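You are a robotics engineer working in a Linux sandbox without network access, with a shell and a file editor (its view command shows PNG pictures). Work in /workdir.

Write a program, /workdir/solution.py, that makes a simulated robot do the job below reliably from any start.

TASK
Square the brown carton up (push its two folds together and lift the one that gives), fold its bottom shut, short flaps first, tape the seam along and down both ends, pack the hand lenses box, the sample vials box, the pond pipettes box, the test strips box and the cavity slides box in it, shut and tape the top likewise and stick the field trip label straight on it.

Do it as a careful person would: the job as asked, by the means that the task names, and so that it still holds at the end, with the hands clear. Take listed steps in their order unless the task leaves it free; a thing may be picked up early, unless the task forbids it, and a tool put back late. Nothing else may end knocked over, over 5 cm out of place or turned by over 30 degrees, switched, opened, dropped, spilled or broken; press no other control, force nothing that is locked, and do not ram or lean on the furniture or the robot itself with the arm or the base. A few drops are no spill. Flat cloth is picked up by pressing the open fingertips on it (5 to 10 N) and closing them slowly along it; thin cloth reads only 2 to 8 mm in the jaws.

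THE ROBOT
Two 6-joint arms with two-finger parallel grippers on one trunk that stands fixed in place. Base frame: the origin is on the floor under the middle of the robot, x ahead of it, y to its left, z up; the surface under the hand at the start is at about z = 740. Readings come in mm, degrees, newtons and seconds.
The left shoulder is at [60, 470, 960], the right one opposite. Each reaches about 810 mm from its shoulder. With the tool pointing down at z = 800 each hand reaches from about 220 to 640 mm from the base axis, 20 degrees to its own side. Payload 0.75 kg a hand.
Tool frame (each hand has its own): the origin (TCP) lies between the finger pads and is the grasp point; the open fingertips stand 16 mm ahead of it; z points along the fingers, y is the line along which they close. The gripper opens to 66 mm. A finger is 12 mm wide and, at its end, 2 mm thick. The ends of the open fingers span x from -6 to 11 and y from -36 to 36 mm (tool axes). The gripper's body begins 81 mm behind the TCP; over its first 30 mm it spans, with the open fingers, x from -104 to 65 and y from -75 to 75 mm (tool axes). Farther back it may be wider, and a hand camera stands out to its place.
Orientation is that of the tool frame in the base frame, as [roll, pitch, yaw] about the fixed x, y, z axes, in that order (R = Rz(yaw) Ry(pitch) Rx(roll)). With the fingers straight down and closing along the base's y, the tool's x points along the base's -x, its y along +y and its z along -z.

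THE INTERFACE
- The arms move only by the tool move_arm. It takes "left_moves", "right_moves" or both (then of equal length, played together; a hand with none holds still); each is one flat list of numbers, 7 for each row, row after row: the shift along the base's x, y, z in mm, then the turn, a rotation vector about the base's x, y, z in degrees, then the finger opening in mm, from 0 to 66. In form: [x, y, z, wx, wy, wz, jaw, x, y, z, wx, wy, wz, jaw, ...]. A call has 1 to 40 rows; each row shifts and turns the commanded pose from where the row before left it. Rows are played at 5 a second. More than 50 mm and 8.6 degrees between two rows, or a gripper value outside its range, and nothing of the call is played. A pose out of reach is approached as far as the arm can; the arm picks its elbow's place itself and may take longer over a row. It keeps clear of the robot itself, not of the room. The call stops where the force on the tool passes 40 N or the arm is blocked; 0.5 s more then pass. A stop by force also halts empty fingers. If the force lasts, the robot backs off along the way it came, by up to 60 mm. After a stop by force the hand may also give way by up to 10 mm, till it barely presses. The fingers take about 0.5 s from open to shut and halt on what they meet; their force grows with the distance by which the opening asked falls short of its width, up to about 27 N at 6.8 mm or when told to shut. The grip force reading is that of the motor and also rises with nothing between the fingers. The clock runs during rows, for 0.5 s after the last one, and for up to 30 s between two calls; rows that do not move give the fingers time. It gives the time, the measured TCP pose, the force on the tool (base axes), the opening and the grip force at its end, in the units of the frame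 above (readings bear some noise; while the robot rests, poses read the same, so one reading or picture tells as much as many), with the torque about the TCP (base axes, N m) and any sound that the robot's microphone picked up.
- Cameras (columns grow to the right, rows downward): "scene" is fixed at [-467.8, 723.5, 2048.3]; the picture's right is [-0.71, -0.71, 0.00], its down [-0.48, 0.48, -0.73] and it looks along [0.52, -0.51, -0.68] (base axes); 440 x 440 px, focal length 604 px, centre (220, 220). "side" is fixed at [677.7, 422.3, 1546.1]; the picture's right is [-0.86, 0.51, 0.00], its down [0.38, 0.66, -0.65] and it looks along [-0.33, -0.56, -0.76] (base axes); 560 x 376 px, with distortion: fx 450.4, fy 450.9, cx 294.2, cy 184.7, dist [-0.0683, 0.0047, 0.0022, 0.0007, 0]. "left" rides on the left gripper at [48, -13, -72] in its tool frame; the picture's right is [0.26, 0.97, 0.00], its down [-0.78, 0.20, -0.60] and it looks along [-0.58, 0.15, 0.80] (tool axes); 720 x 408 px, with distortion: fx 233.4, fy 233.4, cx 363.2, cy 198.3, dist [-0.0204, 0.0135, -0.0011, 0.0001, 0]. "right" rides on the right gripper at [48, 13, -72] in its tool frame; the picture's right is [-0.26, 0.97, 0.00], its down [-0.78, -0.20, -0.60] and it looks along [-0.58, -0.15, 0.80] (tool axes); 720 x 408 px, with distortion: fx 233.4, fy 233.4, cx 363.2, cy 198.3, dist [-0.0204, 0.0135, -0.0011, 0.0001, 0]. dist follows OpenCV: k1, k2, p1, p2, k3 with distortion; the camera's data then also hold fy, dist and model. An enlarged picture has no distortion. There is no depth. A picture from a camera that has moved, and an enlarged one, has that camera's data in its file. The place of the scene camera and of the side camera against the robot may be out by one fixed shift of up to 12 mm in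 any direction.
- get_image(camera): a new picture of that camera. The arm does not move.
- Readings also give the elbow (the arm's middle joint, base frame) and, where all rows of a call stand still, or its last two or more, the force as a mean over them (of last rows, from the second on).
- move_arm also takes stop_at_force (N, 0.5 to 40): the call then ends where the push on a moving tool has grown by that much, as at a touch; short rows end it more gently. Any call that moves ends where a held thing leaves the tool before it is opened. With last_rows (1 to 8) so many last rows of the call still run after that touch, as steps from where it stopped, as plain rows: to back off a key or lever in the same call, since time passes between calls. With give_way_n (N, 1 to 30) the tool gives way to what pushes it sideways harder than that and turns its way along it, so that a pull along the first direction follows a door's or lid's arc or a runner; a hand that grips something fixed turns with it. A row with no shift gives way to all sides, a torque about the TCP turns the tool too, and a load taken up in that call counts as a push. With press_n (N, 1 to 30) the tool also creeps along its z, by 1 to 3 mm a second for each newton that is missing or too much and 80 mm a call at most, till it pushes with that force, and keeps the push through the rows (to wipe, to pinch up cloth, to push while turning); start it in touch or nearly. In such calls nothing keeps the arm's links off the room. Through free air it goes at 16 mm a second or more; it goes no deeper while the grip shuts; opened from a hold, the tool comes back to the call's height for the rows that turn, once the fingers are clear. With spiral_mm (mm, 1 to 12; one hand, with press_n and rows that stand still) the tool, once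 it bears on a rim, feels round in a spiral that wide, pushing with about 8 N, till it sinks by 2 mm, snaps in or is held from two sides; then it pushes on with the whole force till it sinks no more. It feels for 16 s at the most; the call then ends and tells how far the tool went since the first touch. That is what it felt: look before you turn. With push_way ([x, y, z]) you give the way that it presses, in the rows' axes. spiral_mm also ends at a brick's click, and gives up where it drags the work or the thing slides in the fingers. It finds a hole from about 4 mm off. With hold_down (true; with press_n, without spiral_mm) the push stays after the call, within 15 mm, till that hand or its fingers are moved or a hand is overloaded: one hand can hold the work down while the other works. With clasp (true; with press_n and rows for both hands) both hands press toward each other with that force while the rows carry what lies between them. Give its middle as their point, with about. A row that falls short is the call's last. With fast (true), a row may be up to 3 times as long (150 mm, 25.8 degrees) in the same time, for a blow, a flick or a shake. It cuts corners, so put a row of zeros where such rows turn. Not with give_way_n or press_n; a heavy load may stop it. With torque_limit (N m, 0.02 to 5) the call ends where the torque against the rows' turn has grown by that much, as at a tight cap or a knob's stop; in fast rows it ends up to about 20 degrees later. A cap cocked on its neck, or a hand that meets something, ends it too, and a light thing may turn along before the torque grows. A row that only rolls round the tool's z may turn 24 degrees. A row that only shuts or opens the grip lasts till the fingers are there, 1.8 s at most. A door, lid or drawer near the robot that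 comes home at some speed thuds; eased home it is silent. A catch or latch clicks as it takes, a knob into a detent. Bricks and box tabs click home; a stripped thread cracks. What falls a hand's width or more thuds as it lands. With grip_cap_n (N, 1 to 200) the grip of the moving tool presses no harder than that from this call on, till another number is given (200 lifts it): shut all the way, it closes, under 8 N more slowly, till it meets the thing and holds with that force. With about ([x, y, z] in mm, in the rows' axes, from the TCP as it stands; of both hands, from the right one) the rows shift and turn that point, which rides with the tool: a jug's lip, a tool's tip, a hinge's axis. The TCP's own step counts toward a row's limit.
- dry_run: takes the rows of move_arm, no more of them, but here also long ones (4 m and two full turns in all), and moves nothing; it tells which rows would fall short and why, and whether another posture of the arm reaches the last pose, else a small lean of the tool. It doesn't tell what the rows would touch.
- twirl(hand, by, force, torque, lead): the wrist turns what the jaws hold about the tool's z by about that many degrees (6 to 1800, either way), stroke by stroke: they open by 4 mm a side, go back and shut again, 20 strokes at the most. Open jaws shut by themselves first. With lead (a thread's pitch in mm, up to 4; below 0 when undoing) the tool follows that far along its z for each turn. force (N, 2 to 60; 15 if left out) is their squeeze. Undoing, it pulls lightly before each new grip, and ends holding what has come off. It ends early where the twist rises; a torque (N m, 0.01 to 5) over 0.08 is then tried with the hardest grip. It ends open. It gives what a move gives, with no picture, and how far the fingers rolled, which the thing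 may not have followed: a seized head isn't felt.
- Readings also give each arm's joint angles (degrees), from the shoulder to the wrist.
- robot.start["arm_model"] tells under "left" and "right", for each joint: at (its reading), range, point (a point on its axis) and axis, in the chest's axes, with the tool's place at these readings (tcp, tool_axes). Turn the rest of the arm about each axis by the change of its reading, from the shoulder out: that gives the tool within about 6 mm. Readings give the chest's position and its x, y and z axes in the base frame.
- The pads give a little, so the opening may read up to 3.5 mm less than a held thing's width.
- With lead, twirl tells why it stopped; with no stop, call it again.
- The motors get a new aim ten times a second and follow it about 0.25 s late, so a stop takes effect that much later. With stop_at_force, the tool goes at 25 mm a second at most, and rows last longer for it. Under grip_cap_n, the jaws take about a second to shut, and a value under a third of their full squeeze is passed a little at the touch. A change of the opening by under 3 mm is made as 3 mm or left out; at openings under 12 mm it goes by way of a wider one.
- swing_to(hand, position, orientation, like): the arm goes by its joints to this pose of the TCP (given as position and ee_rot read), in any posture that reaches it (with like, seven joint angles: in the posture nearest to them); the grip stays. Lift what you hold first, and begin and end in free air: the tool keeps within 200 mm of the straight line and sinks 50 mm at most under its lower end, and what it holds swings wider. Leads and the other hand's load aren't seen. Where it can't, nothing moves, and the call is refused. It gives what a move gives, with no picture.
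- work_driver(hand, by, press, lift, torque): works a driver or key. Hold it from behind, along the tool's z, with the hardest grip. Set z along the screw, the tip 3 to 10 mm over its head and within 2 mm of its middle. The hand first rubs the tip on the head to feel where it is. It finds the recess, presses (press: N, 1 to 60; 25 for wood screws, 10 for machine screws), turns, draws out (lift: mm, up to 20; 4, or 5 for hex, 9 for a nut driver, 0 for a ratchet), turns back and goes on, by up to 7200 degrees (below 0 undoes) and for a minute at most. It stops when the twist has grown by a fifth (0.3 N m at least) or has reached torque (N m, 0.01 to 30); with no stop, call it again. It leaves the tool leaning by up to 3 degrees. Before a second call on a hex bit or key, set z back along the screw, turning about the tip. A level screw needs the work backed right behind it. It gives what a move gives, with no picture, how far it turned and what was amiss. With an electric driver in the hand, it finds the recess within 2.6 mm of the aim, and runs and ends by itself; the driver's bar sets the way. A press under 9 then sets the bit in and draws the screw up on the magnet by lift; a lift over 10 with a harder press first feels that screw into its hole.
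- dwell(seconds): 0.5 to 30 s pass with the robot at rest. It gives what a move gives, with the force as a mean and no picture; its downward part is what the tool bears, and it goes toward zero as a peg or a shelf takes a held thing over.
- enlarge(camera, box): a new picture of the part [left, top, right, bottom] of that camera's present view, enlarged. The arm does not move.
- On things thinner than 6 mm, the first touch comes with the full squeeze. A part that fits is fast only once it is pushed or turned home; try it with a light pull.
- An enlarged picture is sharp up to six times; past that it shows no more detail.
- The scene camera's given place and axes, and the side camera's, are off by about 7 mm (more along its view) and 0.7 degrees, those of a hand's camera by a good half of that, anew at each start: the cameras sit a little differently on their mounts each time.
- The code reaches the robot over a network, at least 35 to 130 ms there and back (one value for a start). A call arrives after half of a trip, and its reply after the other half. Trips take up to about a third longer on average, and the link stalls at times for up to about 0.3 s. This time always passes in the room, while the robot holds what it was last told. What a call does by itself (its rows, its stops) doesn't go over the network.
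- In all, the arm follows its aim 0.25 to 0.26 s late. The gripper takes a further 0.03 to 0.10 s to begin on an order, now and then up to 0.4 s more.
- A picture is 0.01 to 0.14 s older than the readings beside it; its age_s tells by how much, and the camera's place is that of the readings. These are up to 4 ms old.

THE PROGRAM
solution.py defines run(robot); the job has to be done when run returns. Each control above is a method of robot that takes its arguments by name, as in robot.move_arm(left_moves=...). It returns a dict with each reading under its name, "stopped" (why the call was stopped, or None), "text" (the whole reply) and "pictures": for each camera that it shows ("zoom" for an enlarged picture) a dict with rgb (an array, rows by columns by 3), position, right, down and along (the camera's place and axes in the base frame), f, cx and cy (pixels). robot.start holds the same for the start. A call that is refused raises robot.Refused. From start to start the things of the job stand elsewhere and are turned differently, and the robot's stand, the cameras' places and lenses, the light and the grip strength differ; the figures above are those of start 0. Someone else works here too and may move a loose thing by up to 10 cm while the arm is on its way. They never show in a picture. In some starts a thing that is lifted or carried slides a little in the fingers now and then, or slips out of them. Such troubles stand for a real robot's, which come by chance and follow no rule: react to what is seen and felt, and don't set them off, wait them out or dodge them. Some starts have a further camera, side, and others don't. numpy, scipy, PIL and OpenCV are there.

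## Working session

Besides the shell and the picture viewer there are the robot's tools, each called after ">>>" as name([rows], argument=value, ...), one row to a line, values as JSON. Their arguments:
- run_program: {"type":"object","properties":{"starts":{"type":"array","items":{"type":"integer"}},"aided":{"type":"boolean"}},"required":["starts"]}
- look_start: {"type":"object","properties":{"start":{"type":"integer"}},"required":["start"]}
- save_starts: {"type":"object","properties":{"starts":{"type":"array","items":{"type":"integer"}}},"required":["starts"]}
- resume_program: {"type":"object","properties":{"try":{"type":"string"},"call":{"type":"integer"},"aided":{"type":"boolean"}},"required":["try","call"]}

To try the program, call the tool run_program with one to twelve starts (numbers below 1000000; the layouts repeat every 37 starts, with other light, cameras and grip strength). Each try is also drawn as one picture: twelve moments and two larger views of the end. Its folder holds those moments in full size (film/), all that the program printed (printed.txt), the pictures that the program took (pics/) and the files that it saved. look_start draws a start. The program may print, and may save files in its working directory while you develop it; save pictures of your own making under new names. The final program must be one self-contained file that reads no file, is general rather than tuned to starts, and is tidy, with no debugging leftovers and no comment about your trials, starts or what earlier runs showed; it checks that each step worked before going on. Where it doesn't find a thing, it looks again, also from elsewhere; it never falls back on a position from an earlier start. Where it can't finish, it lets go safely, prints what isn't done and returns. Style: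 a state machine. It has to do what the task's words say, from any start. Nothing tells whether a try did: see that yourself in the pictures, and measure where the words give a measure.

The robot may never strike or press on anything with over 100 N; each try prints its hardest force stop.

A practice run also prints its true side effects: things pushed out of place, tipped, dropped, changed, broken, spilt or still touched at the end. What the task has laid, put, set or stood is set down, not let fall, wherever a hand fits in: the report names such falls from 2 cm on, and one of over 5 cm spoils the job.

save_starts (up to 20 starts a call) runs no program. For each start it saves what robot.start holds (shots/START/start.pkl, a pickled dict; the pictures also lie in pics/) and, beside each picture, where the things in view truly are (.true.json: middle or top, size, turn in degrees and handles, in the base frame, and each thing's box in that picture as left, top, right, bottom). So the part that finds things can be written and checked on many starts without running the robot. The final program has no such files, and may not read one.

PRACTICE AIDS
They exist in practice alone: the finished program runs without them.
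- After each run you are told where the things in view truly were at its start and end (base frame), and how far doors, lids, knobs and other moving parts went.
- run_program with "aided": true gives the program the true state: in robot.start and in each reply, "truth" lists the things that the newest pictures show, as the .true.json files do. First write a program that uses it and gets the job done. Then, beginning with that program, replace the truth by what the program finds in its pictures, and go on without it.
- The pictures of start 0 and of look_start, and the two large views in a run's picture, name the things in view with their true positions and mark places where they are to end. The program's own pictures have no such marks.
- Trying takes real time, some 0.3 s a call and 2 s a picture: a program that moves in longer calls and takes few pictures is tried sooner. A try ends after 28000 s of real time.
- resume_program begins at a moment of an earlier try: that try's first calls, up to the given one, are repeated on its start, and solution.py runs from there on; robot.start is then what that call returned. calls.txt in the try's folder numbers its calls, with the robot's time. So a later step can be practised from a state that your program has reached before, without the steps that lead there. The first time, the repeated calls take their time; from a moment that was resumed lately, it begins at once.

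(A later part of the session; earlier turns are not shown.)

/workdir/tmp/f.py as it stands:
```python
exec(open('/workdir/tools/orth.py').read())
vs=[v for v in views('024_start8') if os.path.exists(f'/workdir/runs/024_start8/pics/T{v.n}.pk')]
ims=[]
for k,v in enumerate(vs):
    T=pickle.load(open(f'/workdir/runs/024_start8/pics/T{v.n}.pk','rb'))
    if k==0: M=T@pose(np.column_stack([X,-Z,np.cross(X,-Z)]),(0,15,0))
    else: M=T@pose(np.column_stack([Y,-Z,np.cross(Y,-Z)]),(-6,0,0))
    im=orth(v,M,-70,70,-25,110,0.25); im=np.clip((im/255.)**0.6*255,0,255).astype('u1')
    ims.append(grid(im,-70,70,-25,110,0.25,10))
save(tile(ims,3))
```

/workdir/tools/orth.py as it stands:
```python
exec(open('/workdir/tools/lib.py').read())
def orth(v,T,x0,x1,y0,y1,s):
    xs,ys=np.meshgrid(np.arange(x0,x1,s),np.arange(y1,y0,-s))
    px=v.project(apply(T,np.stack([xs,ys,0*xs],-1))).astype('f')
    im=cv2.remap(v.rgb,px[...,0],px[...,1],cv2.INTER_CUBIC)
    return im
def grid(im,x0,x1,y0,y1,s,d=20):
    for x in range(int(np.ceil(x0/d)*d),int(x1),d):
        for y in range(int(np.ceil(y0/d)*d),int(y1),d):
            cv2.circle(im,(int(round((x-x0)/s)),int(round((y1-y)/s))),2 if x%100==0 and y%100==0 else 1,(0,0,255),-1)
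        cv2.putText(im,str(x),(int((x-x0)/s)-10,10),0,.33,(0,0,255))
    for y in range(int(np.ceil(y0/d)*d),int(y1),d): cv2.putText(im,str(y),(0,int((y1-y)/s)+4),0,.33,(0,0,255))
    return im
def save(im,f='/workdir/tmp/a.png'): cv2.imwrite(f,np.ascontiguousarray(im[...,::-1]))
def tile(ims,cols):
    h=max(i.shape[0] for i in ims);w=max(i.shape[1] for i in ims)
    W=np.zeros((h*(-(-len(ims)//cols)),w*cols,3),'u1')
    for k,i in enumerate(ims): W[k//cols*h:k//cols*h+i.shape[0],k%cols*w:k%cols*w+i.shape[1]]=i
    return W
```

```bash
cd /workdir; cat src/head.py src/kin.py src/rig.py
```

```text
import itertools

import cv2
import numpy as np
from scipy.spatial.transform import Rotation

X, Y, Z = np.eye(3)
SIDE = {"left": -1.0, "right": 1.0}
SHOULDER = {"left": np.array([60.0, 470.0, 960.0]), "right": np.array([60.0, -470.0, 960.0])}
UPPER_ARM, FOREARM, HAND = np.array([59.55, 0.0, 300.0]), 300.0, 199.8
JOINT_LOW = np.array([-175.0, -104.0, 2.0, -175.0, -105.0, -175.0])
JOINT_HIGH = np.array([175.0, 70.0, 178.0, 175.0, 126.0, 175.0])


def vec(*values):
    return np.array(values, float)


def unit(v):
    return np.asarray(v, float) / np.linalg.norm(v)


def rot(axis, degrees):
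    return Rotation.from_rotvec(unit(axis) * np.radians(degrees)).as_matrix()


def rotvec(matrix):
    return np.degrees(Rotation.from_matrix(matrix).as_rotvec())


def from_rotvec(degrees):
    return Rotation.from_rotvec(np.radians(degrees)).as_matrix()


def pose(matrix=None, position=(0, 0, 0)):
    T = np.eye(4)
    if matrix is not None:
        T[:3, :3] = matrix
    T[:3, 3] = position
    return T


def apply(T, points):
    return np.asarray(points, float) @ T[:3, :3].T + T[:3, 3]


def inverse(T):
    return pose(T[:3, :3].T, -T[:3, :3].T @ T[:3, 3])


def frame(z, x=None, y=None):
    """Axes with the given z and with x (or y) as near as can be to the given one."""
    z = unit(z)
    if x is None:
        x = np.cross(y, z)
    x = unit(x - z * np.dot(x, z))
    return np.column_stack([x, np.cross(z, x), z])


def heading(yaw, dip=0.0):
    a, d = np.radians(yaw), np.radians(dip)
    return vec(np.cos(a) * np.cos(d), np.sin(a) * np.cos(d), -np.sin(d))


def wrap(degrees, period=360.0):
    return (degrees + period / 2) % period - period / 2


def forward(hand, q):
    """Tool pose, elbow and wrist for six joint angles."""
    s = SIDE[hand]
    R = rot(Z, s * q[0]) @ rot(Y, q[1])
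    elbow = SHOULDER[hand] + R @ UPPER_ARM
    R = R @ rot(Y, q[2])
    wrist = elbow + R[:, 2] * FOREARM
    R = R @ rot(Z, s * q[3]) @ rot(Y, q[4]) @ rot(Z, s * q[5])
    return pose(R, wrist + R[:, 2] * HAND), elbow, wrist


def postures(hand, T):
    """The joint angles, elbow up, that give this tool pose, whatever the joints' ranges."""
    s = SIDE[hand]
    w = T[:3, 3] - T[:3, 2] * HAND - SHOULDER[hand]
    upper, span = np.linalg.norm(UPPER_ARM), np.linalg.norm(w)
    c = (span ** 2 - upper ** 2 - FOREARM ** 2) / (2 * upper * FOREARM)
    if abs(c) >= 1:
        return []
    bend = np.arccos(c)
    offset = np.arctan2(UPPER_ARM[0], UPPER_ARM[2])
    lean = np.arctan2(np.hypot(w[0], w[1]), w[2]) - np.arctan2(FOREARM * np.sin(bend), upper + FOREARM * c)
    q0, q1, q2 = np.degrees([np.arctan2(w[1], w[0]), lean - offset, bend + offset])
    M = (rot(Z, q0) @ rot(Y, q1 + q2)).T @ T[:3, :3]
    found = []
    for k in (1, -1):
        q4 = np.degrees(np.arctan2(k * np.hypot(M[0, 2], M[1, 2]), M[2, 2]))
        q3 = np.degrees(np.arctan2(k * M[1, 2], k * M[0, 2]))
        q5 = np.degrees(np.arctan2(k * M[2, 1], -k * M[2, 0]))
        found.append(vec(s * q0, q1, q2, s * q3, q4, s * q5))
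    return found


def joint_margin(q):
    return min(np.min(q - JOINT_LOW), np.min(JOINT_HIGH - q), q[2] - 22.0)


def nearest_posture(hand, T, like):
    """The joint angles for T that go on from the angles `like`, or None if T is too far."""
    found = [like + wrap(q - like) for q in postures(hand, T)]
    return min(found, key=lambda q: np.abs(q - like).sum()) if found else None


def blend(A, B, t):
    turn = from_rotvec(rotvec(B[:3, :3] @ A[:3, :3].T) * t)
    return pose(turn @ A[:3, :3], A[:3, 3] * (1 - t) + B[:3, 3] * t)


def gap(A, B):
    """Distance (mm) and angle (degrees) between two poses."""
    return np.linalg.norm(B[:3, 3] - A[:3, 3]), np.linalg.norm(rotvec(B[:3, :3] @ A[:3, :3].T))


def shifted(T, by):
    return pose(T[:3, :3], T[:3, 3] + by)


def aimed(position, yaw, dip=90.0, roll=0.0, lead=0.0):
    """Tool pose that heads `yaw` and dips below level; with no roll the hand camera is underneath.

    The point `lead` ahead of the TCP is put at `position`."""
    R = frame(heading(yaw, dip), x=-heading(yaw, dip - 90)) @ rot(Z, roll)
    return pose(R, np.asarray(position, float) - R[:, 2] * lead)


def sag(hand, q):
    """How far each joint hangs below its command under the arm's own weight (degrees)."""
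    T, elbow, wrist = forward(hand, q)
    s, top = SIDE[hand], SHOULDER[hand]
    across, forearm = rot(Z, s * q[0])[:, 1], unit(wrist - elbow)
    masses = [(0.8, top + 0.7 * (elbow - top)), (0.73, elbow + 187 * forearm), (0.67, wrist + 82 * T[:3, 2])]

    def torque(axis, point, first):
        return sum(axis @ np.cross(at - point, -0.00981 * mass * Z) for mass, at in masses[first:])

    pitch = rot(forearm, s * q[3]) @ across
    return vec(0, 0.13 * torque(across, top, 0), 0.14 * torque(across, elbow, 1),
               0.7 * torque(s * forearm, wrist, 2), 0.2 * torque(pitch, wrist, 2), 0)


GIVE = vec(0.72, 0.21, 0.18, 0.7, 0.3, 1.0)


def loaded(hand, T, *pushes):
    """The pose to command so that the soft arm stands at T while it exerts these forces, each at its point."""
    found = postures(hand, T)
    if not found:
        return T
    q = found[0]
    nudged = [forward(hand, q + d)[0] @ inverse(T) for d in np.eye(6) * 0.01]
    torques = sum(np.array([np.dot(apply(N, point) - point, force) for N in nudged]) for force, point in pushes)
    return forward(hand, q + GIVE * np.degrees(torques) / 10)[0]


HANDS = ("left", "right")
OPEN, SHUT = 66.0, 0.0
TIP = 16.0
TABLE = 740.0
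FRICTION = vec(0.14, 0.75, 0.35, 0.22, 0.2, 0.17)


class Trouble(Exception):
    """A step has not worked."""


class Arm:
    """One arm: what its motors read, and where it truly is once its offsets are known."""

    def __init__(self, hand, reply):
        self.hand = hand
        self.offsets = np.zeros(6)
        self.mount = np.eye(4)
        self.jaw = OPEN
        self.update(reply)
        self.restart()

    def update(self, reply):
        turn = Rotation.from_euler("xyz", reply[self.hand + "_ee_rot"], degrees=True).as_matrix()
        self.read = pose(turn, reply[self.hand + "_position"])
        rough = np.delete(np.array(reply[self.hand + "_joint angles"], float), 2)
        fine = nearest_posture(self.hand, self.read, rough)
        self.read_joints = fine if fine is not None and np.abs(fine - rough).max() < 0.3 else rough
        self.force = np.array(reply[self.hand + "_force"], float)
        self.width = reply[self.hand + "_grip_width"]
        self.squeeze = reply[self.hand + "_gripper_force"]

    def restart(self):
        """Takes the place where the arm stands as its command."""
        self.lead = np.zeros(6)
        self.aim = self.read_joints.copy()
        self.sent = self.aim - sag(self.hand, self.aim)

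    @property
    def joints(self):
        return self.read_joints + self.offsets

    @property
    def pose(self):
        return forward(self.hand, self.joints)[0]

    @property
    def goal_joints(self):
        return self.aim + self.offsets

    @property
    def goal(self):
        return forward(self.hand, self.goal_joints)[0]


class Rig:
    """The robot, moved in true poses."""

    def __init__(self, robot):
        self.robot = robot
        self.arms = {hand: Arm(hand, robot.start) for hand in HANDS}
        self.left, self.right = self.arms["left"], self.arms["right"]

    def call(self, name, **arguments):
        reply = getattr(self.robot, name)(**arguments)
        if "left_position" in reply:
            for arm in self.arms.values():
                arm.update(reply)
        return reply

    def play(self, tracks, jaws=None, **options):
        """Plays lists of joint angles, as the motors count them. Tells why it stopped, if it did."""
        jaws = jaws or {}
        count = max(len(track) for track in tracks.values())
        for first in range(0, count, 40):
            moves = {}
            for hand, track in tracks.items():
                arm, rows = self.arms[hand], []
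                for k in range(first, min(first + 40, count)):
                    A, B = forward(hand, arm.sent)[0], forward(hand, track[k])[0]
                    if hand in jaws:
                        arm.jaw = jaws[hand][k]
                    rows += [*(B[:3, 3] - A[:3, 3]), *rotvec(B[:3, :3] @ A[:3, :3].T), arm.jaw]
                    arm.sent = track[k]
                moves[hand + "_moves"] = [float(value) for value in rows]
            reply = self.call("move_arm", **moves, **options)
            why = reply["stopped"] or next((str(v) for key, v in reply.items() if "out of reach" in key), None)
            if why:
                for hand in tracks:
                    self.arms[hand].restart()
                return why
        return None

    def drive(self, tracks, hold=0, jaws=None, **options):
        """Plays lists of true joint angles, each joint commanded ahead by what its friction costs."""
        sent = {}
        for hand, track in tracks.items():
            arm, rows = self.arms[hand], []
            last = arm.goal_joints
            for q in track + [track[-1]] * hold:
                arm.lead = np.clip(arm.lead + 2 * (q - last), -FRICTION, FRICTION)
                arm.aim, last = q - arm.offsets, q
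                rows.append(arm.aim - sag(hand, q) + arm.lead)
            sent[hand] = rows
        jaws = {hand: list(j) + [j[-1]] * hold for hand, j in (jaws or {}).items()}
        return self.play(sent, jaws, **options)

    def move(self, left=None, right=None, step=30.0, turn=6.0, jaw=None, hold=0, **options):
        """Straight moves through a pose or a list of poses for each hand, in steps of so many mm and degrees a row."""
        paths = {hand: [p] if isinstance(p, np.ndarray) else list(p)
                 for hand, p in zip(HANDS, (left, right)) if p is not None}
        for hand, opening in (jaw or {}).items():
            self.arms[hand].jaw = float(opening)
            paths.setdefault(hand, [self.arms[hand].goal])
        tracks = {hand: [self.arms[hand].goal_joints] for hand in paths}
        at = {hand: self.arms[hand].goal for hand in paths}
        for leg in range(max(len(path) for path in paths.values())):
            to = {hand: path[min(leg, len(path) - 1)] for hand, path in paths.items()}
            gaps = np.array([gap(at[hand], to[hand]) for hand in paths]) / (step, turn)
            count = max(1, int(np.ceil(gaps.max() - 1e-6)))
            for hand, track in tracks.items():
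                for k in range(1, count + 1):
                    q = nearest_posture(hand, blend(at[hand], to[hand], k / count), track[-1])
                    if q is None or np.any(q < JOINT_LOW - 3) or np.any(q > JOINT_HIGH + 3):
                        raise Trouble(f"the {hand} arm cannot reach {to[hand][:3, 3].round()}")
                    track.append(q)
            at = to
        return self.drive({hand: track[1:] for hand, track in tracks.items()}, hold, **options)

    def sweep(self, left=None, right=None, jaw=None, hold=0):
        """Moves by the joints to the given true joint angles."""
        ends = {hand: q for hand, q in zip(HANDS, (left, right)) if q is not None}
        for hand, opening in (jaw or {}).items():
            self.arms[hand].jaw = float(opening)
        starts = {hand: self.arms[hand].goal_joints for hand in ends}
        fastest = 0.0
        for hand, q in ends.items():
            poses = [forward(hand, p)[0] for p in np.linspace(starts[hand], q, 13)]
            gaps = np.array([gap(a, b) for a, b in zip(poses, poses[1:])]) / (38.0, 6.5)
            fastest = max(fastest, 12 * gaps.max(), np.abs(q - starts[hand]).max() / 9.0)
        count = max(1, int(np.ceil(fastest)))
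        return self.drive({hand: list(np.linspace(starts[hand], q, count + 1)[1:]) for hand, q in ends.items()}, hold)

    def settle(self, *hands, tries=2, within=1.0):
        """Works off what the hands still lack of their goals."""
        for _ in range(tries):
            tracks = {}
            for hand in hands:
                arm = self.arms[hand]
                if gap(arm.pose, arm.goal)[0] > within:
                    lack = np.clip(arm.goal_joints - arm.joints, -1.5, 1.5)
                    arm.lead = arm.lead + lack
                    tracks[hand] = [arm.sent + lack]
            if not tracks:
                return
            self.play(tracks)

    def grip(self, hand, opening, rows=3, **options):
        arm = self.arms[hand]
        arm.jaw = float(opening)
        self.play({hand: [arm.sent] * rows}, **options)
        return arm.width

    def look(self, hand, box=None):
        if box is None:
            picture = self.call("get_image", camera=hand)["pictures"][hand]
        else:
            picture = self.call("enlarge", camera=hand, box=[int(v) for v in box])["pictures"]["zoom"]
        return View(picture, self.arms.get(hand))
```

```bash
cd /workdir; cat src/view.py src/dev.py exp/survey.py exp/clasp.py exp/gun.py; cat tools/mk.sh tools/last.sh tools/lib.py
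```

```text
class View:
    """A picture and the place of its camera."""

    def __init__(self, picture, arm=None):
        self.rgb = np.ascontiguousarray(picture["rgb"])
        self.height, self.width = self.rgb.shape[:2]
        self.f, self.centre = float(picture["f"]), vec(picture["cx"], picture["cy"])
        self.dist = np.array(picture.get("dist", np.zeros(5)), float)
        axes = np.column_stack([picture["right"], picture["down"], picture["along"]])
        self.place = pose(Rotation.from_matrix(axes).as_matrix(), picture["position"])
        self.hand = arm.hand if arm else None
        if arm:
            self.read_joints, self.jaw = arm.read_joints.copy(), arm.width
            self.on_tool = inverse(arm.read) @ self.place
            self.correct(arm.offsets, arm.mount)

    def correct(self, offsets, mount):
        self.tool = forward(self.hand, self.read_joints + offsets)[0]
        self.place = self.tool @ self.on_tool @ mount

    @property
    def eye(self):
        return self.place[:3, 3]

    def project(self, points):
        """Pixels of these points; those behind the camera land far outside the picture."""
        c = (np.asarray(points, float) - self.eye) @ self.place[:3, :3]
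        n = c[..., :2] / np.maximum(c[..., 2:], 1.0)
        u, v = n[..., 0], n[..., 1]
        r = np.minimum(u * u + v * v, 6.0)
        k1, k2, p1, p2 = self.dist[:4]
        g = 1 + k1 * r + k2 * r * r
        n = np.stack([u * g + 2 * p1 * u * v + p2 * (r + 2 * u * u), v * g + p1 * (r + 2 * v * v) + 2 * p2 * u * v], -1)
        return np.where(c[..., 2:] > 1.0, n * self.f + self.centre - PIXEL_MIDDLE, -1e4)

    def local_rays(self, pixels):
        n = (np.asarray(pixels, float).reshape(-1, 2) + PIXEL_MIDDLE - self.centre) / self.f
        n = cv2.undistortPoints(n[:, None], np.eye(3), self.dist)[:, 0]
        rays = np.column_stack([n, np.ones(len(n))])
        return rays / np.linalg.norm(rays, axis=1, keepdims=True)

    def rays(self, pixels):
        return self.local_rays(pixels) @ self.place[:3, :3].T

    def at_height(self, pixels, z):
        rays = self.rays(pixels)
        return self.eye + rays * ((z - self.eye[2]) / rays[:, 2])[:, None]

    def sees(self, pixels, border=1):
        u, v = pixels[..., 0], pixels[..., 1]
        return (u >= border) & (v >= border) & (u <= self.width - 1 - border) & (v <= self.height - 1 - border)


PIXEL_MIDDLE = 0.5


def sample(image, pixels):
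    """Bilinear values of an image at an array of pixels."""
    flat = np.asarray(pixels, np.float32).reshape(-1, 2)
    padded = np.zeros((-(-len(flat) // 1024) * 1024 or 1024, 2), np.float32)
    padded[:len(flat)] = flat
    grid = padded.reshape(-1, 1024, 2)
    values = cv2.remap(image, grid[..., 0], grid[..., 1], cv2.INTER_LINEAR, borderMode=cv2.BORDER_REPLICATE)
    return values.reshape(-1, *image.shape[2:])[:len(flat)].reshape(*np.shape(pixels)[:-1], *image.shape[2:])


def match_views(views):
    """Rays of the same spots in pairs of hand pictures: the two views' numbers and the two rays."""
    sift = cv2.SIFT_create(1500, contrastThreshold=0.015)
    spots = []
    for view in views:
        own = [v.rgb.mean(2) for v in views if v.hand == view.hand]
        fingers = (np.percentile(own, 85, axis=0) < 125).astype(np.uint8)
        free = 255 * (1 - cv2.dilate(fingers, np.ones((15, 15), np.uint8)))
        points, looks = sift.detectAndCompute(cv2.cvtColor(view.rgb, cv2.COLOR_RGB2GRAY), free)
        if len(points) < 12:
            spots.append(None)
            continue
        spots.append((view.local_rays([p.pt for p in points]), np.sqrt(looks / looks.sum(1, keepdims=True))))
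    pairs = []
    for i, j in itertools.combinations(range(len(views)), 2):
        if spots[i] is None or spots[j] is None:
            continue
        likeness = spots[i][1] @ spots[j][1].T
        rows, best = np.arange(len(likeness)), likeness.argmax(1)
        second, first = np.partition(likeness, -2, axis=1)[:, -2:].T
        keep = (1 - first < 0.64 * (1 - second)) & (likeness.argmax(0)[best] == rows)
        a, b = spots[i][0][keep], spots[j][0][best[keep]]
        across = np.cross(a @ views[i].place[:3, :3].T, b @ views[j].place[:3, :3].T)
        keep = np.abs(across @ unit(views[i].eye - views[j].eye)) < 0.2
        a, b = a[keep], b[keep]
        if len(a) < 12:
            continue
        _, keep = cv2.findEssentialMat(a[:, :2] / a[:, 2:], b[:, :2] / b[:, 2:], np.eye(3), cv2.RANSAC, 0.999, 1 / 233)
        if keep is not None and keep.sum() >= 12:
            keep = np.flatnonzero(keep)[:120]
            pairs.append((np.full(len(keep), i), np.full(len(keep), j), a[keep], b[keep]))
    if not pairs:
        raise Trouble("the hand cameras show nothing to calibrate on")
    return [np.concatenate(part) for part in zip(*pairs)]


def calibrate(rig, views):
    """Finds each arm's joint offsets and camera mount, as those that make its pictures agree."""
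    first, second, rays_a, rays_b = match_views(views)
    spread = np.tile([2, 0.6, 0.6, 3, 3, 3, 0.3, 0.3, 0.3, 3, 3, 3], 2)

    def adopt(p):
        for arm, values in zip(rig.arms.values(), p.reshape(2, 12)):
            arm.offsets, arm.mount = values[:6].copy(), pose(from_rotvec(values[6:9]), values[9:])
        for view in views:
            view.correct(rig.arms[view.hand].offsets, rig.arms[view.hand].mount)

    def misses(p):
        adopt(p)
        places = np.array([view.place for view in views])
        a = np.einsum("nij,nj->ni", places[first, :3, :3], rays_a)
        b = np.einsum("nij,nj->ni", places[second, :3, :3], rays_b)
        base = places[first, :3, 3] - places[second, :3, 3]
        ca, cb = np.cross(base, a), np.cross(base, b)
        return views[0].f * (ca * b).sum(1) / np.sqrt((ca * ca).sum(1) + (cb * cb).sum(1))

    p = np.zeros(24)
    for scale in (20, 10, 10, 5, 3, 2, 1, 1, 0.6, 0.6, 0.5):
        r = misses(p)
        weight = (1 + (r / scale) ** 2) ** -0.75 / max(scale, 1.5)
        J = np.column_stack([(misses(p + d) - r) / 1e-3 * weight for d in np.eye(24) * 1e-3])
        p -= np.linalg.solve(J.T @ J + np.diag(spread ** -2.0), J.T @ (r * weight) + p / spread ** 2)
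    return np.abs(misses(p))


import os,pickle,time,json,sys
np.set_printoptions(precision=1,suppress=True,linewidth=220)
LOG=open('log.txt','w',buffering=1)
def log(*a,**k): print(*a,file=LOG,**k)
def things(r):
    t=r['truth']
    if isinstance(t,dict): t=t['things']
    return {x['name'].replace('brown carton ',''):x for x in t}
class DevRig(Rig):
    quiet=False
    def __init__(s,robot):
        super().__init__(robot); s.n=0; s.truth=things(robot.start) if robot.start.get('truth') else {}
        s.cams={c:View(p) for c,p in robot.start.get('pictures',{}).items() if c in('scene','side')}; s.jlog=[]
    def call(s,name,**k):
        s.n+=1; r=super().call(name,**k); s.reply=r
        if r.get('truth'): s.truth.update(things(r)); s.fresh=things(r)
        if name in('move_arm','swing_to'):
            hs=[h for h in HANDS if h+'_moves' in k or k.get('hand')==h]
            extra=[f'{a}={v}' for a,v in r.items() if not a.startswith(('left_','right_','chest','text','time_s','pictures','stopped','truth')) and 'joints allow' not in a and 'stops so far' not in a]
            for h in hs: s.jlog.append((h,s.arms[h].sent.copy(),s.arms[h].read_joints.copy(),s.arms[h].force.copy(),np.array(r[h+'_torque']))); pickle.dump(s.jlog,open('jlog.pkl','wb'))
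            if not s.quiet or r['stopped'] or extra: log(s.n,'t%.0f'%r['time_s'],*[f"{h[0]} p{a.pose[:3,3]} e{a.pose[:3,3]-a.goal[:3,3]} F{a.force.round()} w{a.width}" for h in hs for a in [s.arms[h]]],r['stopped'] or '',*extra)
        return r
    def look(s,hand,box=None):
        v=super().look(hand,box); v.n=s.n; v.truth=dict(getattr(s,'fresh',{})); v.cam=hand
        d=dict(v.__dict__); pickle.dump(d,open(f'pics/v{s.n:04d}.pkl','wb')); os.makedirs('show',exist_ok=True); cv2.imwrite(f'show/{s.n:04d}_{hand}.png',v.rgb[...,::-1]); return v
    def zoom(s,cam,P,size):
        c=s.cams[cam]; u,v=c.project(P); h=size/2*c.f/np.linalg.norm(np.array(P)-c.eye)
        return s.look(cam,[max(0,u-h),max(0,v-h),min(c.width,u+h),min(c.height,v+h)])
    def view(s,P,size=450,cams=('scene','side')):
        T={}
        for c in cams:
            if c in s.cams: s.zoom(c,P,size); T.update(getattr(s,'fresh',{}))
        s.state(T)
    def state(s,t):
        ab=lambda k:''.join(w[0].upper() if w!='bottom' else 'b' for w in k.split()[:2]).replace('T','t').replace('W','w')
        log('   TRUTH',{k:(t[k]['centre'],t[k].get('yaw'),t[k].get('tilt')) for k in ('brown carton','red tape gun') if k in t},' '.join(f"{ab(k)}={v['now']:.0f}" for k,v in sorted(t.items()) if 'now' in v))
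    def save(s,/,**extra):
        pickle.dump(dict(arms={h:dict(a.__dict__) for h,a in s.arms.items()},n=s.n,cams={c:dict(v.__dict__) for c,v in s.cams.items()},truth=s.truth,extra=extra),open(f'state_{s.n}.pkl','wb')); log('SAVED',s.n)
    def load(s,run,n):
        d=pickle.load(open(f'/workdir/runs/{run}/state_{n}.pkl','rb')); s.n=d['n']; s.truth=d['truth']
        for h in HANDS: s.arms[h].__dict__.update(d['arms'][h])
        s.cams={c:asview(v) for c,v in d['cams'].items()}
        return d['extra']
def asview(d):
    v=View.__new__(View); v.__dict__.update(d); return v
def up(h,T): return postures(h,T)[0]
def tipped(p,z,x=None,y=None,lead=16):
    R=frame(vec(*z),x=x,y=y); return pose(R,np.asarray(p,float)-R[:,2]*lead)
def closeup(g,h,P,size):
    v=g.look(h); u,w=v.project(P); r=max(size/2*v.f/np.linalg.norm(np.array(P)-v.eye),20)
    return g.look(h,[max(0,u-r*1.5),max(0,w-r),min(v.width,u+r*1.5),min(v.height,w+r)])
def camat(h,eye,yaw,dip,roll=0):
    T=aimed((0,0,0),yaw,dip,roll); return shifted(T,np.array(eye)-T[:3,:3]@vec(48,13*SIDE[h],-72))
def held(R,point,at): return pose(R,np.asarray(at,float)-R@np.asarray(point,float))
SURVEY={'right':[[-18,-9,112,-1,82,-8],[1,2,95,-4,85,-59],[35,-1,111,-37,36,-90],[50,10,95,-45,80,-45],[44,-21,140,-5,26,8],[37,-15,110,-2,81,27],[47,26,63,3,100,18],[47,29,64,0,87,107],[33,14,97,37,71,70],[10,7,101,50,81,85]],
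'left':[[61,41,41,0,86,1],[47,35,52,4,96,57],[50,-2,98,-3,80,41],[70,5,105,-45,70,-8],[54,6,102,-19,44,-85],[19,2,96,-9,79,-110],[29,3,90,-3,91,-31],[21,10,98,51,100,2],[41,10,99,23,67,-32],[35,28,64,30,100,-11]]}
def survey(g):
    views=[]
    for k in range(10):
        g.sweep(**{h:vec(*SURVEY[h][k]) for h in HANDS},hold=1)
        views+=[g.look(h) for h in HANDS]
    t=time.time(); r=calibrate(g,views); log('cal',len(r),np.median(r),(r<1).mean(),time.time()-t,*[np.r_[a.offsets,rotvec(a.mount[:3,:3]),a.mount[:3,3]].round(2).tolist() for a in g.arms.values()])
    return views
def clasp_pose(h,C,centre,line,pitch,squeeze):
    """C carton pose; centre (v,w); line: tool y in carton axes; pitch about the line"""
    s=SIDE[h]; z=vec(-s,0,0); R=rot(line,pitch)@frame(z,y=vec(*line))
    return C@held(R,vec(5,0,15.5),vec(s*(109-squeeze),*centre))
GRIP=vec(-98,-18,0); ROLLER=vec(142,-51,1); PIVOT=vec(5,0,12)
def in_hand(swing):
    """gun pose in the tool frame; swing 0 = along the tool, 90 = as picked up"""
    R=frame(-Z,x=-X); return pose(rot(Y,90-swing),PIVOT)@pose(None,-PIVOT)@pose(R,-R@GRIP)
def true_gun(g):
    for c in ('scene','side'):
        g.call('enlarge',camera=c,box=[0,0,440,376])
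        if 'red tape gun' in g.fresh: break
    else: log('gun unseen'); return
    t=g.fresh['red tape gun']; I=inverse(g.right.pose); c=apply(I,t['centre']); h=apply(I,t['handles'][0]); d=c-h
    s=np.degrees(np.arctan2(-d[0],d[2])); p=np.degrees(np.arcsin(d[1]/np.linalg.norm(d)))-10.4
    R=in_hand(s)[:3,:3]; log('   gun c',c,'swing %.1f pitch %.1f'%(s,p),'roller',apply(g.right.pose@pose(R@rot(Z,p),c),ROLLER)); return pose(R@rot(Z,p),c)
def gun_at(B,u,z,a,w=0):
    gx=vec(-np.cos(np.radians(a)),0,-np.sin(np.radians(a)))
    return B@held(frame(Y,x=gx),ROLLER,(u,w,z))
def carry(G,H,F=(0,0,0)):
    return loaded('right',G@inverse(H),(4.5*Z,apply(G,(15,-5,0))),(np.array(F,float),apply(G,ROLLER)))
def pick_gun(g,G):
    T=G@inverse(in_hand(90))
    g.sweep(right=up('right',shifted(T,150*Z)),jaw={'right':45}); g.move(right=[shifted(T,40*Z),shifted(T,2*Z)],step=20,hold=1); g.grip('right',0)
    def arc(a): return pose(T[:3,:3],apply(G@pose(rot(Y,a),(154,0,-29)),GRIP-(154,0,-29)))
    g.move(right=[arc(a) for a in (10,20,30,40,50,60)]+[shifted(arc(60),110*Z)],step=20)
#!/bin/bash
# build dev solution.py from lib + experiment
cd /workdir; cat src/head.py src/kin.py src/rig.py src/view.py src/dev.py "$@" > solution.py; python3 -c "import ast;ast.parse(open('solution.py').read())"
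#!/bin/bash
# show log + montage of the pictures named in shown.txt (or matching pattern) of the latest run: last.sh cols scale [pattern]
cd /workdir; d=$(ls -d runs/* | sort -V | tail -1); echo $d; cat $d/log.txt | cut -c1-330; grep -A12 Traceback $d/printed.txt | tail -5
python3 tools/mont.py tmp/a.png ${1:-4} ${2:-0.7} $(ls $d/show/*.png | grep -E "${3:-.}")
import os,glob
_c=os.getcwd(); os.chdir('/tmp')
for _f in ['head','kin','rig','view','dev']: exec(compile(open(f'/workdir/src/{_f}.py').read(),f'/workdir/src/{_f}.py','exec'))
os.chdir(_c)
def views(run): return [asview(pickle.load(open(f,'rb'))) for f in sorted(glob.glob(f'/workdir/runs/{run}/pics/v*.pkl'))]
```

```bash
cd /workdir; for f in e16 e19 e20 e22 e24 e25 e27 e29 e31 e32 e33 e34 e35 e36 e37; do echo "### $f"; cat exp/$f.py; done
```

```text
### e16
def run(robot):
    g=DevRig(robot); g.load('025_start8',34); g.quiet=True
    RL=aimed((0,0,0),-90,55,90)[:3,:3]; RR=aimed((0,0,0),90,55,-90)[:3,:3]
    tl=vec(5,-33*np.sign(RL[2,1]),15.5); tr=vec(5,-33*np.sign(RR[2,1]),15.5)
    C=vec(390,-133,743.6); yaw=-90
    def P(u,v,w): return C+rot(Z,yaw)@vec(u,v,w)
    L=lambda u,w,v=-25: held(RL,tl,P(u,v,w))
    R=lambda u,w,v=-25: held(RR,tr,P(u,v,w))
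    c=vec(3.5,9)
    g.move(left=L(-112,c[0]),right=R(253,c[1]),step=3)
    g.move(left=L(-107,c[0]),right=R(248,c[1]),step=3)
    g.move(left=L(-91,c[0],-31),right=R(229,c[1]),step=4,hold=1)
    g.move(right=R(226,c[1]+18),step=4,hold=1); g.view(P(70,0,40),520,('side',))
    g.quiet=False
    at=lambda a,sq: R(105+140*np.cos(np.radians(a))-sq,4+140*np.sin(np.radians(a)))
    g.move(right=[at(a,15) for a in (15,20,25)],step=8,hold=1); g.view(P(70,0,40),520,('side',)); g.save()
    tl0=tl*(1,0,1); L0=lambda u,w,v=-25,dip=55: held(aimed((0,0,0),-90,dip,90)[:3,:3],tl0,P(u,v,w))
    js=np.linspace(66,0,9)[1:]
    g.drive({'left':[nearest_posture('left',held(RL,tl*(1,j/66,1),P(-97,-28,2)),g.left.goal_joints) for j in js]},jaws={'left':js})
    g.view(P(70,0,40),520,('side',))
    for top in (45,70,88):
        g.move(right=[at(a,8) for a in np.linspace(top-20,top,5)],step=12,hold=1); g.view(P(70,0,60),520,('side',))
    g.save()
    for top in (70,55,40):
        g.move(right=[at(a,0) for a in np.linspace(top+12,top,4)],step=12,hold=1); g.view(P(70,0,60),520,('side',))
### e19
def run(robot):
    g=DevRig(robot); g.load('027_start8',49)
    RR=aimed((0,0,0),90,55,-90)[:3,:3]; tr=vec(5,-33*np.sign(RR[2,1]),15.5)
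    tip=apply(g.right.pose,tr); log('tip',tip,'goal',apply(g.right.goal,tr))
    a0=87; H=tip-vec(0,-140*np.cos(np.radians(a0)),140*np.sin(np.radians(a0)))
    def at(a,press,lead=3):
        r=np.radians(a); e=vec(0,-np.cos(r),np.sin(r)); t=vec(0,np.sin(r),np.cos(r))
        return held(aimed((0,0,0),90,55,-90-min(15,a-87))[:3,:3],tr,H+e*(140-press)+t*lead)
    P=H+vec(0,105,60)
    g.move(right=at(87,0.5,5),step=4,hold=1)
    g.move(left=[shifted(g.left.pose,vec(0,20,5)),shifted(g.left.pose,vec(0,130,110))],hold=1)
    last=87
    for top,press in ((105,2),(125,4),(140,6)):
        g.move(right=[at(a,press) for a in np.linspace(last,top,5)[1:]],step=12,hold=1); g.view(P,520,('side',)); last=top
    g.save()
    for top in (115,90):
        g.move(right=[at(a,0,0) for a in np.linspace(last,top,5)[1:]],step=14,hold=1); g.view(P,520,('side',)); last=top
    g.move(right=shifted(g.right.goal,vec(0,-60,60)),hold=2); g.view(P,520,('side',))
    g.save()
### e20
def run(robot):
    g=DevRig(robot); g.load('031_start8',63)
    C0=pose(rot(Z,-90),(397,-152,815)); lines={'left':(0,-1,0),'right':(0,1,0)}
    def both(C,p,sq,dz=0): return {h:shifted(clasp_pose(h,C,(-8,15),lines[h],-p,sq),dz*Z) for h in HANDS}
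    pre=both(C0,25,-40,90)
    g.move(left=shifted(g.left.goal,60*Z))
    g.sweep(**{h:up(h,pre[h]) for h in HANDS},jaw={'left':50,'right':50})
    g.move(**both(C0,25,-12),hold=1); g.settle(*HANDS); g.view(C0[:3,3],560,('side',))
    g.move(**both(C0,25,12),step=6,hold=1); g.view(C0[:3,3],560,('side',))
    def C(a,z,x=397): return pose(rot(Y,a)@rot(Z,-90),(x,-152,z))
    def path(L): return {h:[both(c,p,12)[h] for c,p in L] for h in HANDS}
    g.move(**path([(C(0,850),25),(C(15,885,380),22),(C(30,900,365),20)]),step=15,hold=1); g.view(C0[:3,3]+60*Z,560,('side',))
    g.move(**path([(C(60,900,350),10),(C(90,880,340),0)]),step=15,hold=1); g.view(C0[:3,3]+60*Z,560,('side',))
    g.move(**path([(C(90,856,340),0)]),step=6,hold=1); g.view(C0[:3,3]+60*Z,560,('side',))
    g.move(**both(C(90,856,340),0,-10),step=6); g.move(**both(C(90,856,340),0,-50,20),hold=1); g.view(C0[:3,3]+60*Z,560)
    for k,t in g.truth.items(): log(k,{a:b for a,b in t.items() if a in('centre','yaw','tilt','now','pivot','axis')})
    g.save()
### e22
def run(robot):
    g=DevRig(robot); g.load('031_start8',63)
    P=vec(397,-154,815)
    def T(x,y,z,dip): return aimed((x,y,z),90,dip,0,15.5)
    g.sweep(right=up('right',T(397,-245,950,88)),jaw={'right':0})
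    g.move(right=T(397,-245,897,88),hold=1); g.settle('right')
    for z in (892,889,886): g.move(right=T(397,-245,z,88),step=3)
    g.view(P,400,('side',))
    g.move(right=T(397,-225,886,88),step=5); g.view(P,400,('side',))
    g.move(right=T(397,-245,886,88),step=5); g.view(P,400,('side',))
    g.move(right=T(372,-245,886,88),step=5); g.view(P,400,('side',))
    g.move(right=T(372,-245,920,88),step=5); g.view(P,400,('side',))
### e24
def run(robot):
    g=DevRig(robot); g.load('033_start8',69)
    def both(C,p,sq,dz=0,cw=40,a=90): 
        return {h:shifted(clasp_pose(h,C,(0,cw),(0,SIDE[h]*np.cos(np.radians(a)),SIDE[h]*np.sin(np.radians(a))),p,sq),dz*Z) for h in HANDS}
    def C(a,z,x=397,y=-154): return pose(rot(Y,a)@rot(Z,-90),(x,y,z))
    def path(L,sq=8): return {h:[both(c,p,sq)[h] for c,p in L] for h in HANDS}
    P=vec(340,-130,880); C0=C(0,815); g.quiet=True
    g.move(**both(C0,-25,-25,70,15,0),jaw={'left':40,'right':40})
    g.move(**both(C0,0,-25,60)); g.move(**both(C0,0,-14,0),hold=1)
    g.move(**both(C0,0,8,0),step=4,hold=1); g.quiet=False
    g.move(**path([(C(0,865,380),0),(C(30,900,350,-140),0),(C(60,900,330,-130),0),(C(90,885,325,-120),0)]),step=15,hold=1); g.view(P,560,('side',))
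    g.move(**path([(C(90,858,325,-120),0)]),step=6,hold=1); g.view(P,560,('side',))
    g.move(**both(C(90,858,325,-120),0,-10),step=6); g.move(**both(C(90,858,325,-120),0,-50,30),hold=1); g.view(P,560)
    for k,t in g.truth.items():
        if 'now' in t or 'carton' in k: log(k,{a:b for a,b in t.items() if a in('centre','yaw','tilt','now','pivot')})
    g.save()
### e25
def run(robot):
    g=DevRig(robot); g.load('037_start8',81)
    B=pose(rot(Z,-91),(339,-119,0)); P=vec(339,-119,900)
    def at(h,a,r=38,off=0,dip=None):
        s=SIDE[h]; f=np.radians(a); dip=dip or np.interp(a,[0,90,135],[25,52,60])
        p=vec(s*(105-r*np.sin(f)+(4+off)*np.cos(f)),0,900+r*np.cos(f)+(4+off)*np.sin(f))
        return B@held(aimed((0,0,0),0 if s<0 else 180,dip)[:3,:3],(5,0,15.5),p)
    def both(A,**k): return {h:[at(h,a,**k) for a in A] for h in HANDS}
    g.sweep(**{h:up(h,at(h,0,45,45)) for h in HANDS},jaw={'left':30,'right':30})
    g.move(**both([0],off=8),hold=1); g.settle(*HANDS); g.view(P,450,('side',)); g.save()
    last=0
    for top in (45,90,115,135):
        g.move(**both(np.linspace(last,top,7)[1:]),step=8,hold=1); g.view(P,450,('side',))
        g.move(**both(np.linspace(top,top-60,4)[1:]),step=15,hold=1); g.view(P,450,('side',)); last=top-60
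    g.move(**both([30],r=70,off=60),hold=1); g.view(P,450); g.save()
### e27
def run(robot):
    g=DevRig(robot); g.load('038_start8',105)
    B=pose(rot(Z,-87),(338,-120,0)); P=vec(339,-119,900)
    def at(h,a,r=58,off=0,up_=0,u=0):
        s=SIDE[h]; f=np.radians(a); k=s
        p=vec(u,k*(72-r*np.sin(f)+(2+off)*np.cos(f)),904+r*np.cos(f)+(2+off)*np.sin(f)+up_)
        R=frame(heading(0 if s<0 else 180,45),x=vec(0,-k,0))
        return B@held(R,(10,0,15.5),p)
    def wedge(z): return B@held(rot(X,-10)@frame(-Z,x=-Y),(5,0,15.5),(0,22,900+z))
    g.sweep(left=up('left',at('left',0,58,30,60,-65)),right=up('right',wedge(110)),jaw={'left':0,'right':66})
    g.move(left=at('left',0,58,15,0,-65),right=wedge(25),hold=1); g.view(P,450,('side',)); g.save()
    for z,j in ((10,66),(0,64),(-10,62),(-20,62),(-25,66)):
        g.move(right=wedge(z),jaw={'right':j},step=3); g.view(P,450,('side',))
    g.save()
### e29
def run(robot):
    g=DevRig(robot); g.load('041_start8',108)
    B=pose(rot(Z,-87),(339,-119,0)); P=vec(339,-119,900)
    def wedge(z,w=33): return B@held(rot(X,-10)@frame(-Z,x=-Y),(5,0,15.5),(0,w,900+z))
    def near(a,r=58,off=0,up_=0,u=-50):
        f=np.radians(a); p=vec(u,-(72-r*np.sin(f)+(2+off)*np.cos(f)),904+r*np.cos(f)+(2+off)*np.sin(f)+up_)
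        return B@held(frame(heading(0,45),x=Y),(10,0,15.5),p)
    def far(a,r=50,off=0,up_=0,u=70):
        f=np.radians(a); p=vec(u,(72-r*np.sin(f)+(2+off)*np.cos(f))-22,904+r*np.cos(f)+(2+off)*np.sin(f)+up_)
        return B@held(aimed((0,0,0),180,65)[:3,:3],(10,0,15.5),p)
    def flat(z,u=5,w=15): return B@held(aimed((0,0,0),65,27,180)[:3,:3],(0,0,15.5),(u,w,906+z))
    g.move(right=wedge(25),left=near(0,off=15)); g.move(right=wedge(-22),step=5,hold=1); g.view(P,450,('side',))
    for A in ((0,20,35),(50,),(65,)):
        g.move(left=[near(a) for a in A],step=10,hold=1); g.view(P,450,('side',))
    g.save()
    g.move(jaw={'right':15},hold=3)
    g.move(right=wedge(100,25),hold=1); g.view(P,450,('side',))
    g.move(left=[near(a) for a in (78,90)],step=10,hold=1); g.view(P,450,('side',))
    g.sweep(right=up('right',far(0,50,12,50)),jaw={'right':44})
    g.move(right=far(0,50,12),hold=1)
    g.move(right=[far(a) for a in (0,20,40,60,75,90)]+[far(90,off=-2)],step=10,hold=1); g.view(P,450,('side',))
    g.save()
### e31
def run(robot):
    g=DevRig(robot); g.load('044_start8',125)
    B=pose(rot(Z,-87),(346,-118,0)); P=vec(339,-119,900); RB=B[:3,:3]
    def wedge(z,w=33): return B@held(rot(X,-10)@frame(-Z,x=-Y),(5,0,15.5),(0,w,900+z))
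    def far(a,r=50,off=0,up_=0,u=60,F=0):
        f=np.radians(a); p=vec(u,(72-r*np.sin(f)+(2+off)*np.cos(f))-22,904+r*np.cos(f)+(2+off)*np.sin(f)+up_)
        return loaded('right',B@held(aimed((0,0,0),180,65)[:3,:3],(10,0,15.5),p),RB@vec(0,-np.cos(f),-np.sin(f))*F)
    def flat(z,u=5,w=15,F=0): return loaded('left',B@held(aimed((0,0,0),65,27,180)[:3,:3],(0,0,15.5),(u,w,906+z)),-Z*F)
    g.move(jaw={'right':15},hold=3)
    g.move(right=wedge(100,25),hold=1); g.view(P,400,('side',))
    g.sweep(right=up('right',far(0,50,12,50)),jaw={'right':44})
    g.move(right=far(0,50,12),hold=1)
    for A in ((0,20,40),(60,75,90)):
        g.move(right=[far(a,F=5+a/30) for a in A],step=10,hold=1); g.view(P,400,('side',))
    g.move(left=shifted(g.left.pose,50*Z),hold=1); g.view(P,400,('side',)); g.save()
    g.sweep(left=nearest_posture('left',flat(50),g.left.goal_joints))
    g.move(left=flat(0,F=10),step=10,hold=1); g.view(P,400,('side',))
    g.move(right=shifted(g.right.goal,vec(0,-60,80)),hold=1); g.view(P,400); g.save()
### e32
def run(robot):
    g=DevRig(robot); g.load('044_start8',125)
    B=pose(rot(Z,-87),(346,-118,0)); P=vec(339,-139,900); RB=B[:3,:3]
    def wedge(z,w=33): return B@held(rot(X,-10)@frame(-Z,x=-Y),(5,0,15.5),(0,w,900+z))
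    def far(a,r=52,u=84): return B@pose(rot(X,a),(0,72,904))@held(aimed((0,0,0),180,15,180)[:3,:3],(5,0,15.5),(u,0,r))
    def flat(z,u=5,w=15,F=0): return loaded('left',B@held(aimed((0,0,0),65,27,180)[:3,:3],(0,0,15.5),(u,w,906+z)),-Z*F)
    g.move(jaw={'right':15},hold=3)
    g.move(right=wedge(100,25))
    g.sweep(right=up('right',far(0,75,150)),jaw={'right':36})
    g.move(right=[far(0,52,125),far(0)],hold=1); g.view(P,400,('side',))
    g.grip('right',0)
    for A in ((15,30,45),(60,70,78)):
        g.move(right=[far(a) for a in A],step=10,hold=1); g.view(P,400,('side',))
    g.move(left=shifted(g.left.pose,60*Z),hold=1); g.view(P,400,('side',)); g.save()
    g.sweep(left=nearest_posture('left',flat(55),g.left.goal_joints))
    g.move(left=flat(12,F=3),step=10,hold=1); g.view(P,400,('side',))
    g.grip('right',10); g.move(right=far(78,52,150),step=10)
    g.move(left=flat(0,F=12),step=10,hold=1); g.view(P,400); g.save()
### e33
def run(robot):
    g=DevRig(robot); g.load('046_start8',137); g.quiet=True
    B=pose(rot(Z,-88),(346,-118,0)); P=vec(339,-139,900)
    def far(a,r=52,u=84): return B@pose(rot(X,a),(0,72,904))@held(aimed((0,0,0),180,15,180)[:3,:3],(5,0,15.5),(u,0,r))
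    def flat(z,u=20,w=12,F=0):
        T=B@held(aimed((0,0,0),75,27,180)[:3,:3],(0,0,15.5),(u,w,906+z)); return loaded('left',T,(-Z*F,T[:3,3]))
    g.sweep(left=nearest_posture('left',flat(55),g.left.goal_joints))
    g.move(left=flat(12,F=3),step=10)
    g.grip('right',10); g.move(right=far(78,52,150),step=10)
    g.move(left=flat(0,F=12),right=shifted(far(78,52,170),120*Z),step=20)
    pick_gun(g,pose(rot(Z,10),(439,-519,769))); true_gun(g)
    T=g.right.goal; g.move(right=pose(rot(Y,-20)@T[:3,:3],T[:3,3]+(-60,0,0)),hold=2)
    H=true_gun(g); B=pose(rot(Z,-89),(344,-122,0)); g.quiet=False
    g.sweep(right=up('right',carry(gun_at(B,100,1000,60),H)),hold=1); H=true_gun(g)
    g.move(right=[carry(gun_at(B,-150,980,60),H),carry(gun_at(B,-140,866,65),H)],hold=2); g.view(vec(346,-20,900),260,('side',)); true_gun(g)
    g.save(H=H)
    for F in (2,5):
        g.move(right=carry(gun_at(B,-120.5,866,65),H,-Y*F),step=5,hold=1); g.view(vec(346,-20,900),260,('side',)); true_gun(g)
    g.move(right=carry(gun_at(B,-120.5,900,55),H,-Y*4),step=5,hold=1); g.view(vec(346,-20,900),260,('side',)); true_gun(g)
    g.save(H=H)
### e34
def run(robot):
    g=DevRig(robot); H=g.load('048_start8',154)['H']; B=pose(rot(Z,-89),(343,-122,0))
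    def go(u,z,a,F=(0,0,0),see=True,**k):
        g.move(right=carry(gun_at(B,u,z,a),H,F),**{'step':8,'hold':1,**k})
        if see: g.view(vec(346,-30,900),230,('side',)); true_gun(g)
    go(-135,868,77,see=False)
    go(-120.5,868,77,-Y*7,hold=5)
    go(-120.5,900,72,-Y*7)
    go(-116,915,68,-Y*4-Z*4,False)
    go(-100,918,60,-Z*8)
    go(-60,918,50,-Z*8)
    g.save(H=H)
### e35
def run(robot):
    g=DevRig(robot); H=g.load('050_start8',173)['H']; B=pose(rot(Z,-89),(343,-122,0))
    H=pose(in_hand(-8.3)[:3,:3]@rot(Z,-1),(6,15.5,120))
    def go(u,z,a,F=(0,0,0),see=True,**k):
        g.move(right=carry(gun_at(B,u,z,a),H,F),**{'step':5,'hold':1,**k}); true_gun(g)
        if see: g.zoom('scene',vec(346,-230,880),200)
    go(100,908,32,-Z*4,False)
    go(114,908,30,-Z*3,False)
    go(121,904,30,see=False)
    go(120,896,30,Y*3)
    go(120,850,30,Y*4); g.save(H=H)
    for a in (45,52,58): go(120,850,a,Y*4,False)
    go(160,850,50,see=False); go(200,1000,45,step=25);  g.save(H=H)
### e36
def run(robot):
    g=DevRig(robot); H=g.load('048_start8',154)['H']; B=pose(rot(Z,-89),(343,-122,0))
    def go(u,z,a,F=(0,0,0),see=True,**k):
        g.move(right=carry(gun_at(B,u,z,a),H,F),**{'step':5,'hold':1,**k}); true_gun(g)
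    go(-135,855,77)
    for k,p in enumerate((20,30,38,46,54,62)):
        go(-120+p,855+5*k,77)
    go(-70,900,77); g.zoom('side',vec(346,-20,880),200)
    go(-100,930,70); g.zoom('side',vec(346,-20,880),200)
### e37
def run(robot):
    g=DevRig(robot); H=g.load('048_start8',154)['H']; B=pose(rot(Z,-89),(343,-122,0)); g.quiet=True
    H=pose(in_hand(-8.3)[:3,:3]@rot(Z,-1),(6,15.5,120))
    def flat(z,u=20,w=12,F=0):
        T=B@held(aimed((0,0,0),75,27,180)[:3,:3],(0,0,15.5),(u,w,906+z)); return loaded('left',T,(-Z*F,T[:3,3]))
    def go(u,z,a=45,F=(0,0,0),**k):
        g.move(right=carry(gun_at(B,u,z,a),H,F),**{'step':6,'hold':1,**k}); log(u,z,end=''); true_gun(g)
    go(-140,940,60,step=20); go(-95,932,step=20)
    for k,z in enumerate((923,920,917,914,911,908)):
        go(-90+5*k,z); g.zoom('side',vec(343,-50,915),120)
    g.move(left=[flat(15),flat(15,5,-48),flat(0,5,-48,12)],step=15,hold=1)
    for u,z in ((-50,912),(-30,912),(-28,915),(-8,915),(-6,918),(14,918),(16,921),(36,921),(38,930),(66,930),(68,906),(95,906)): go(u,z)
    g.zoom('side',vec(343,-120,905),260)
```

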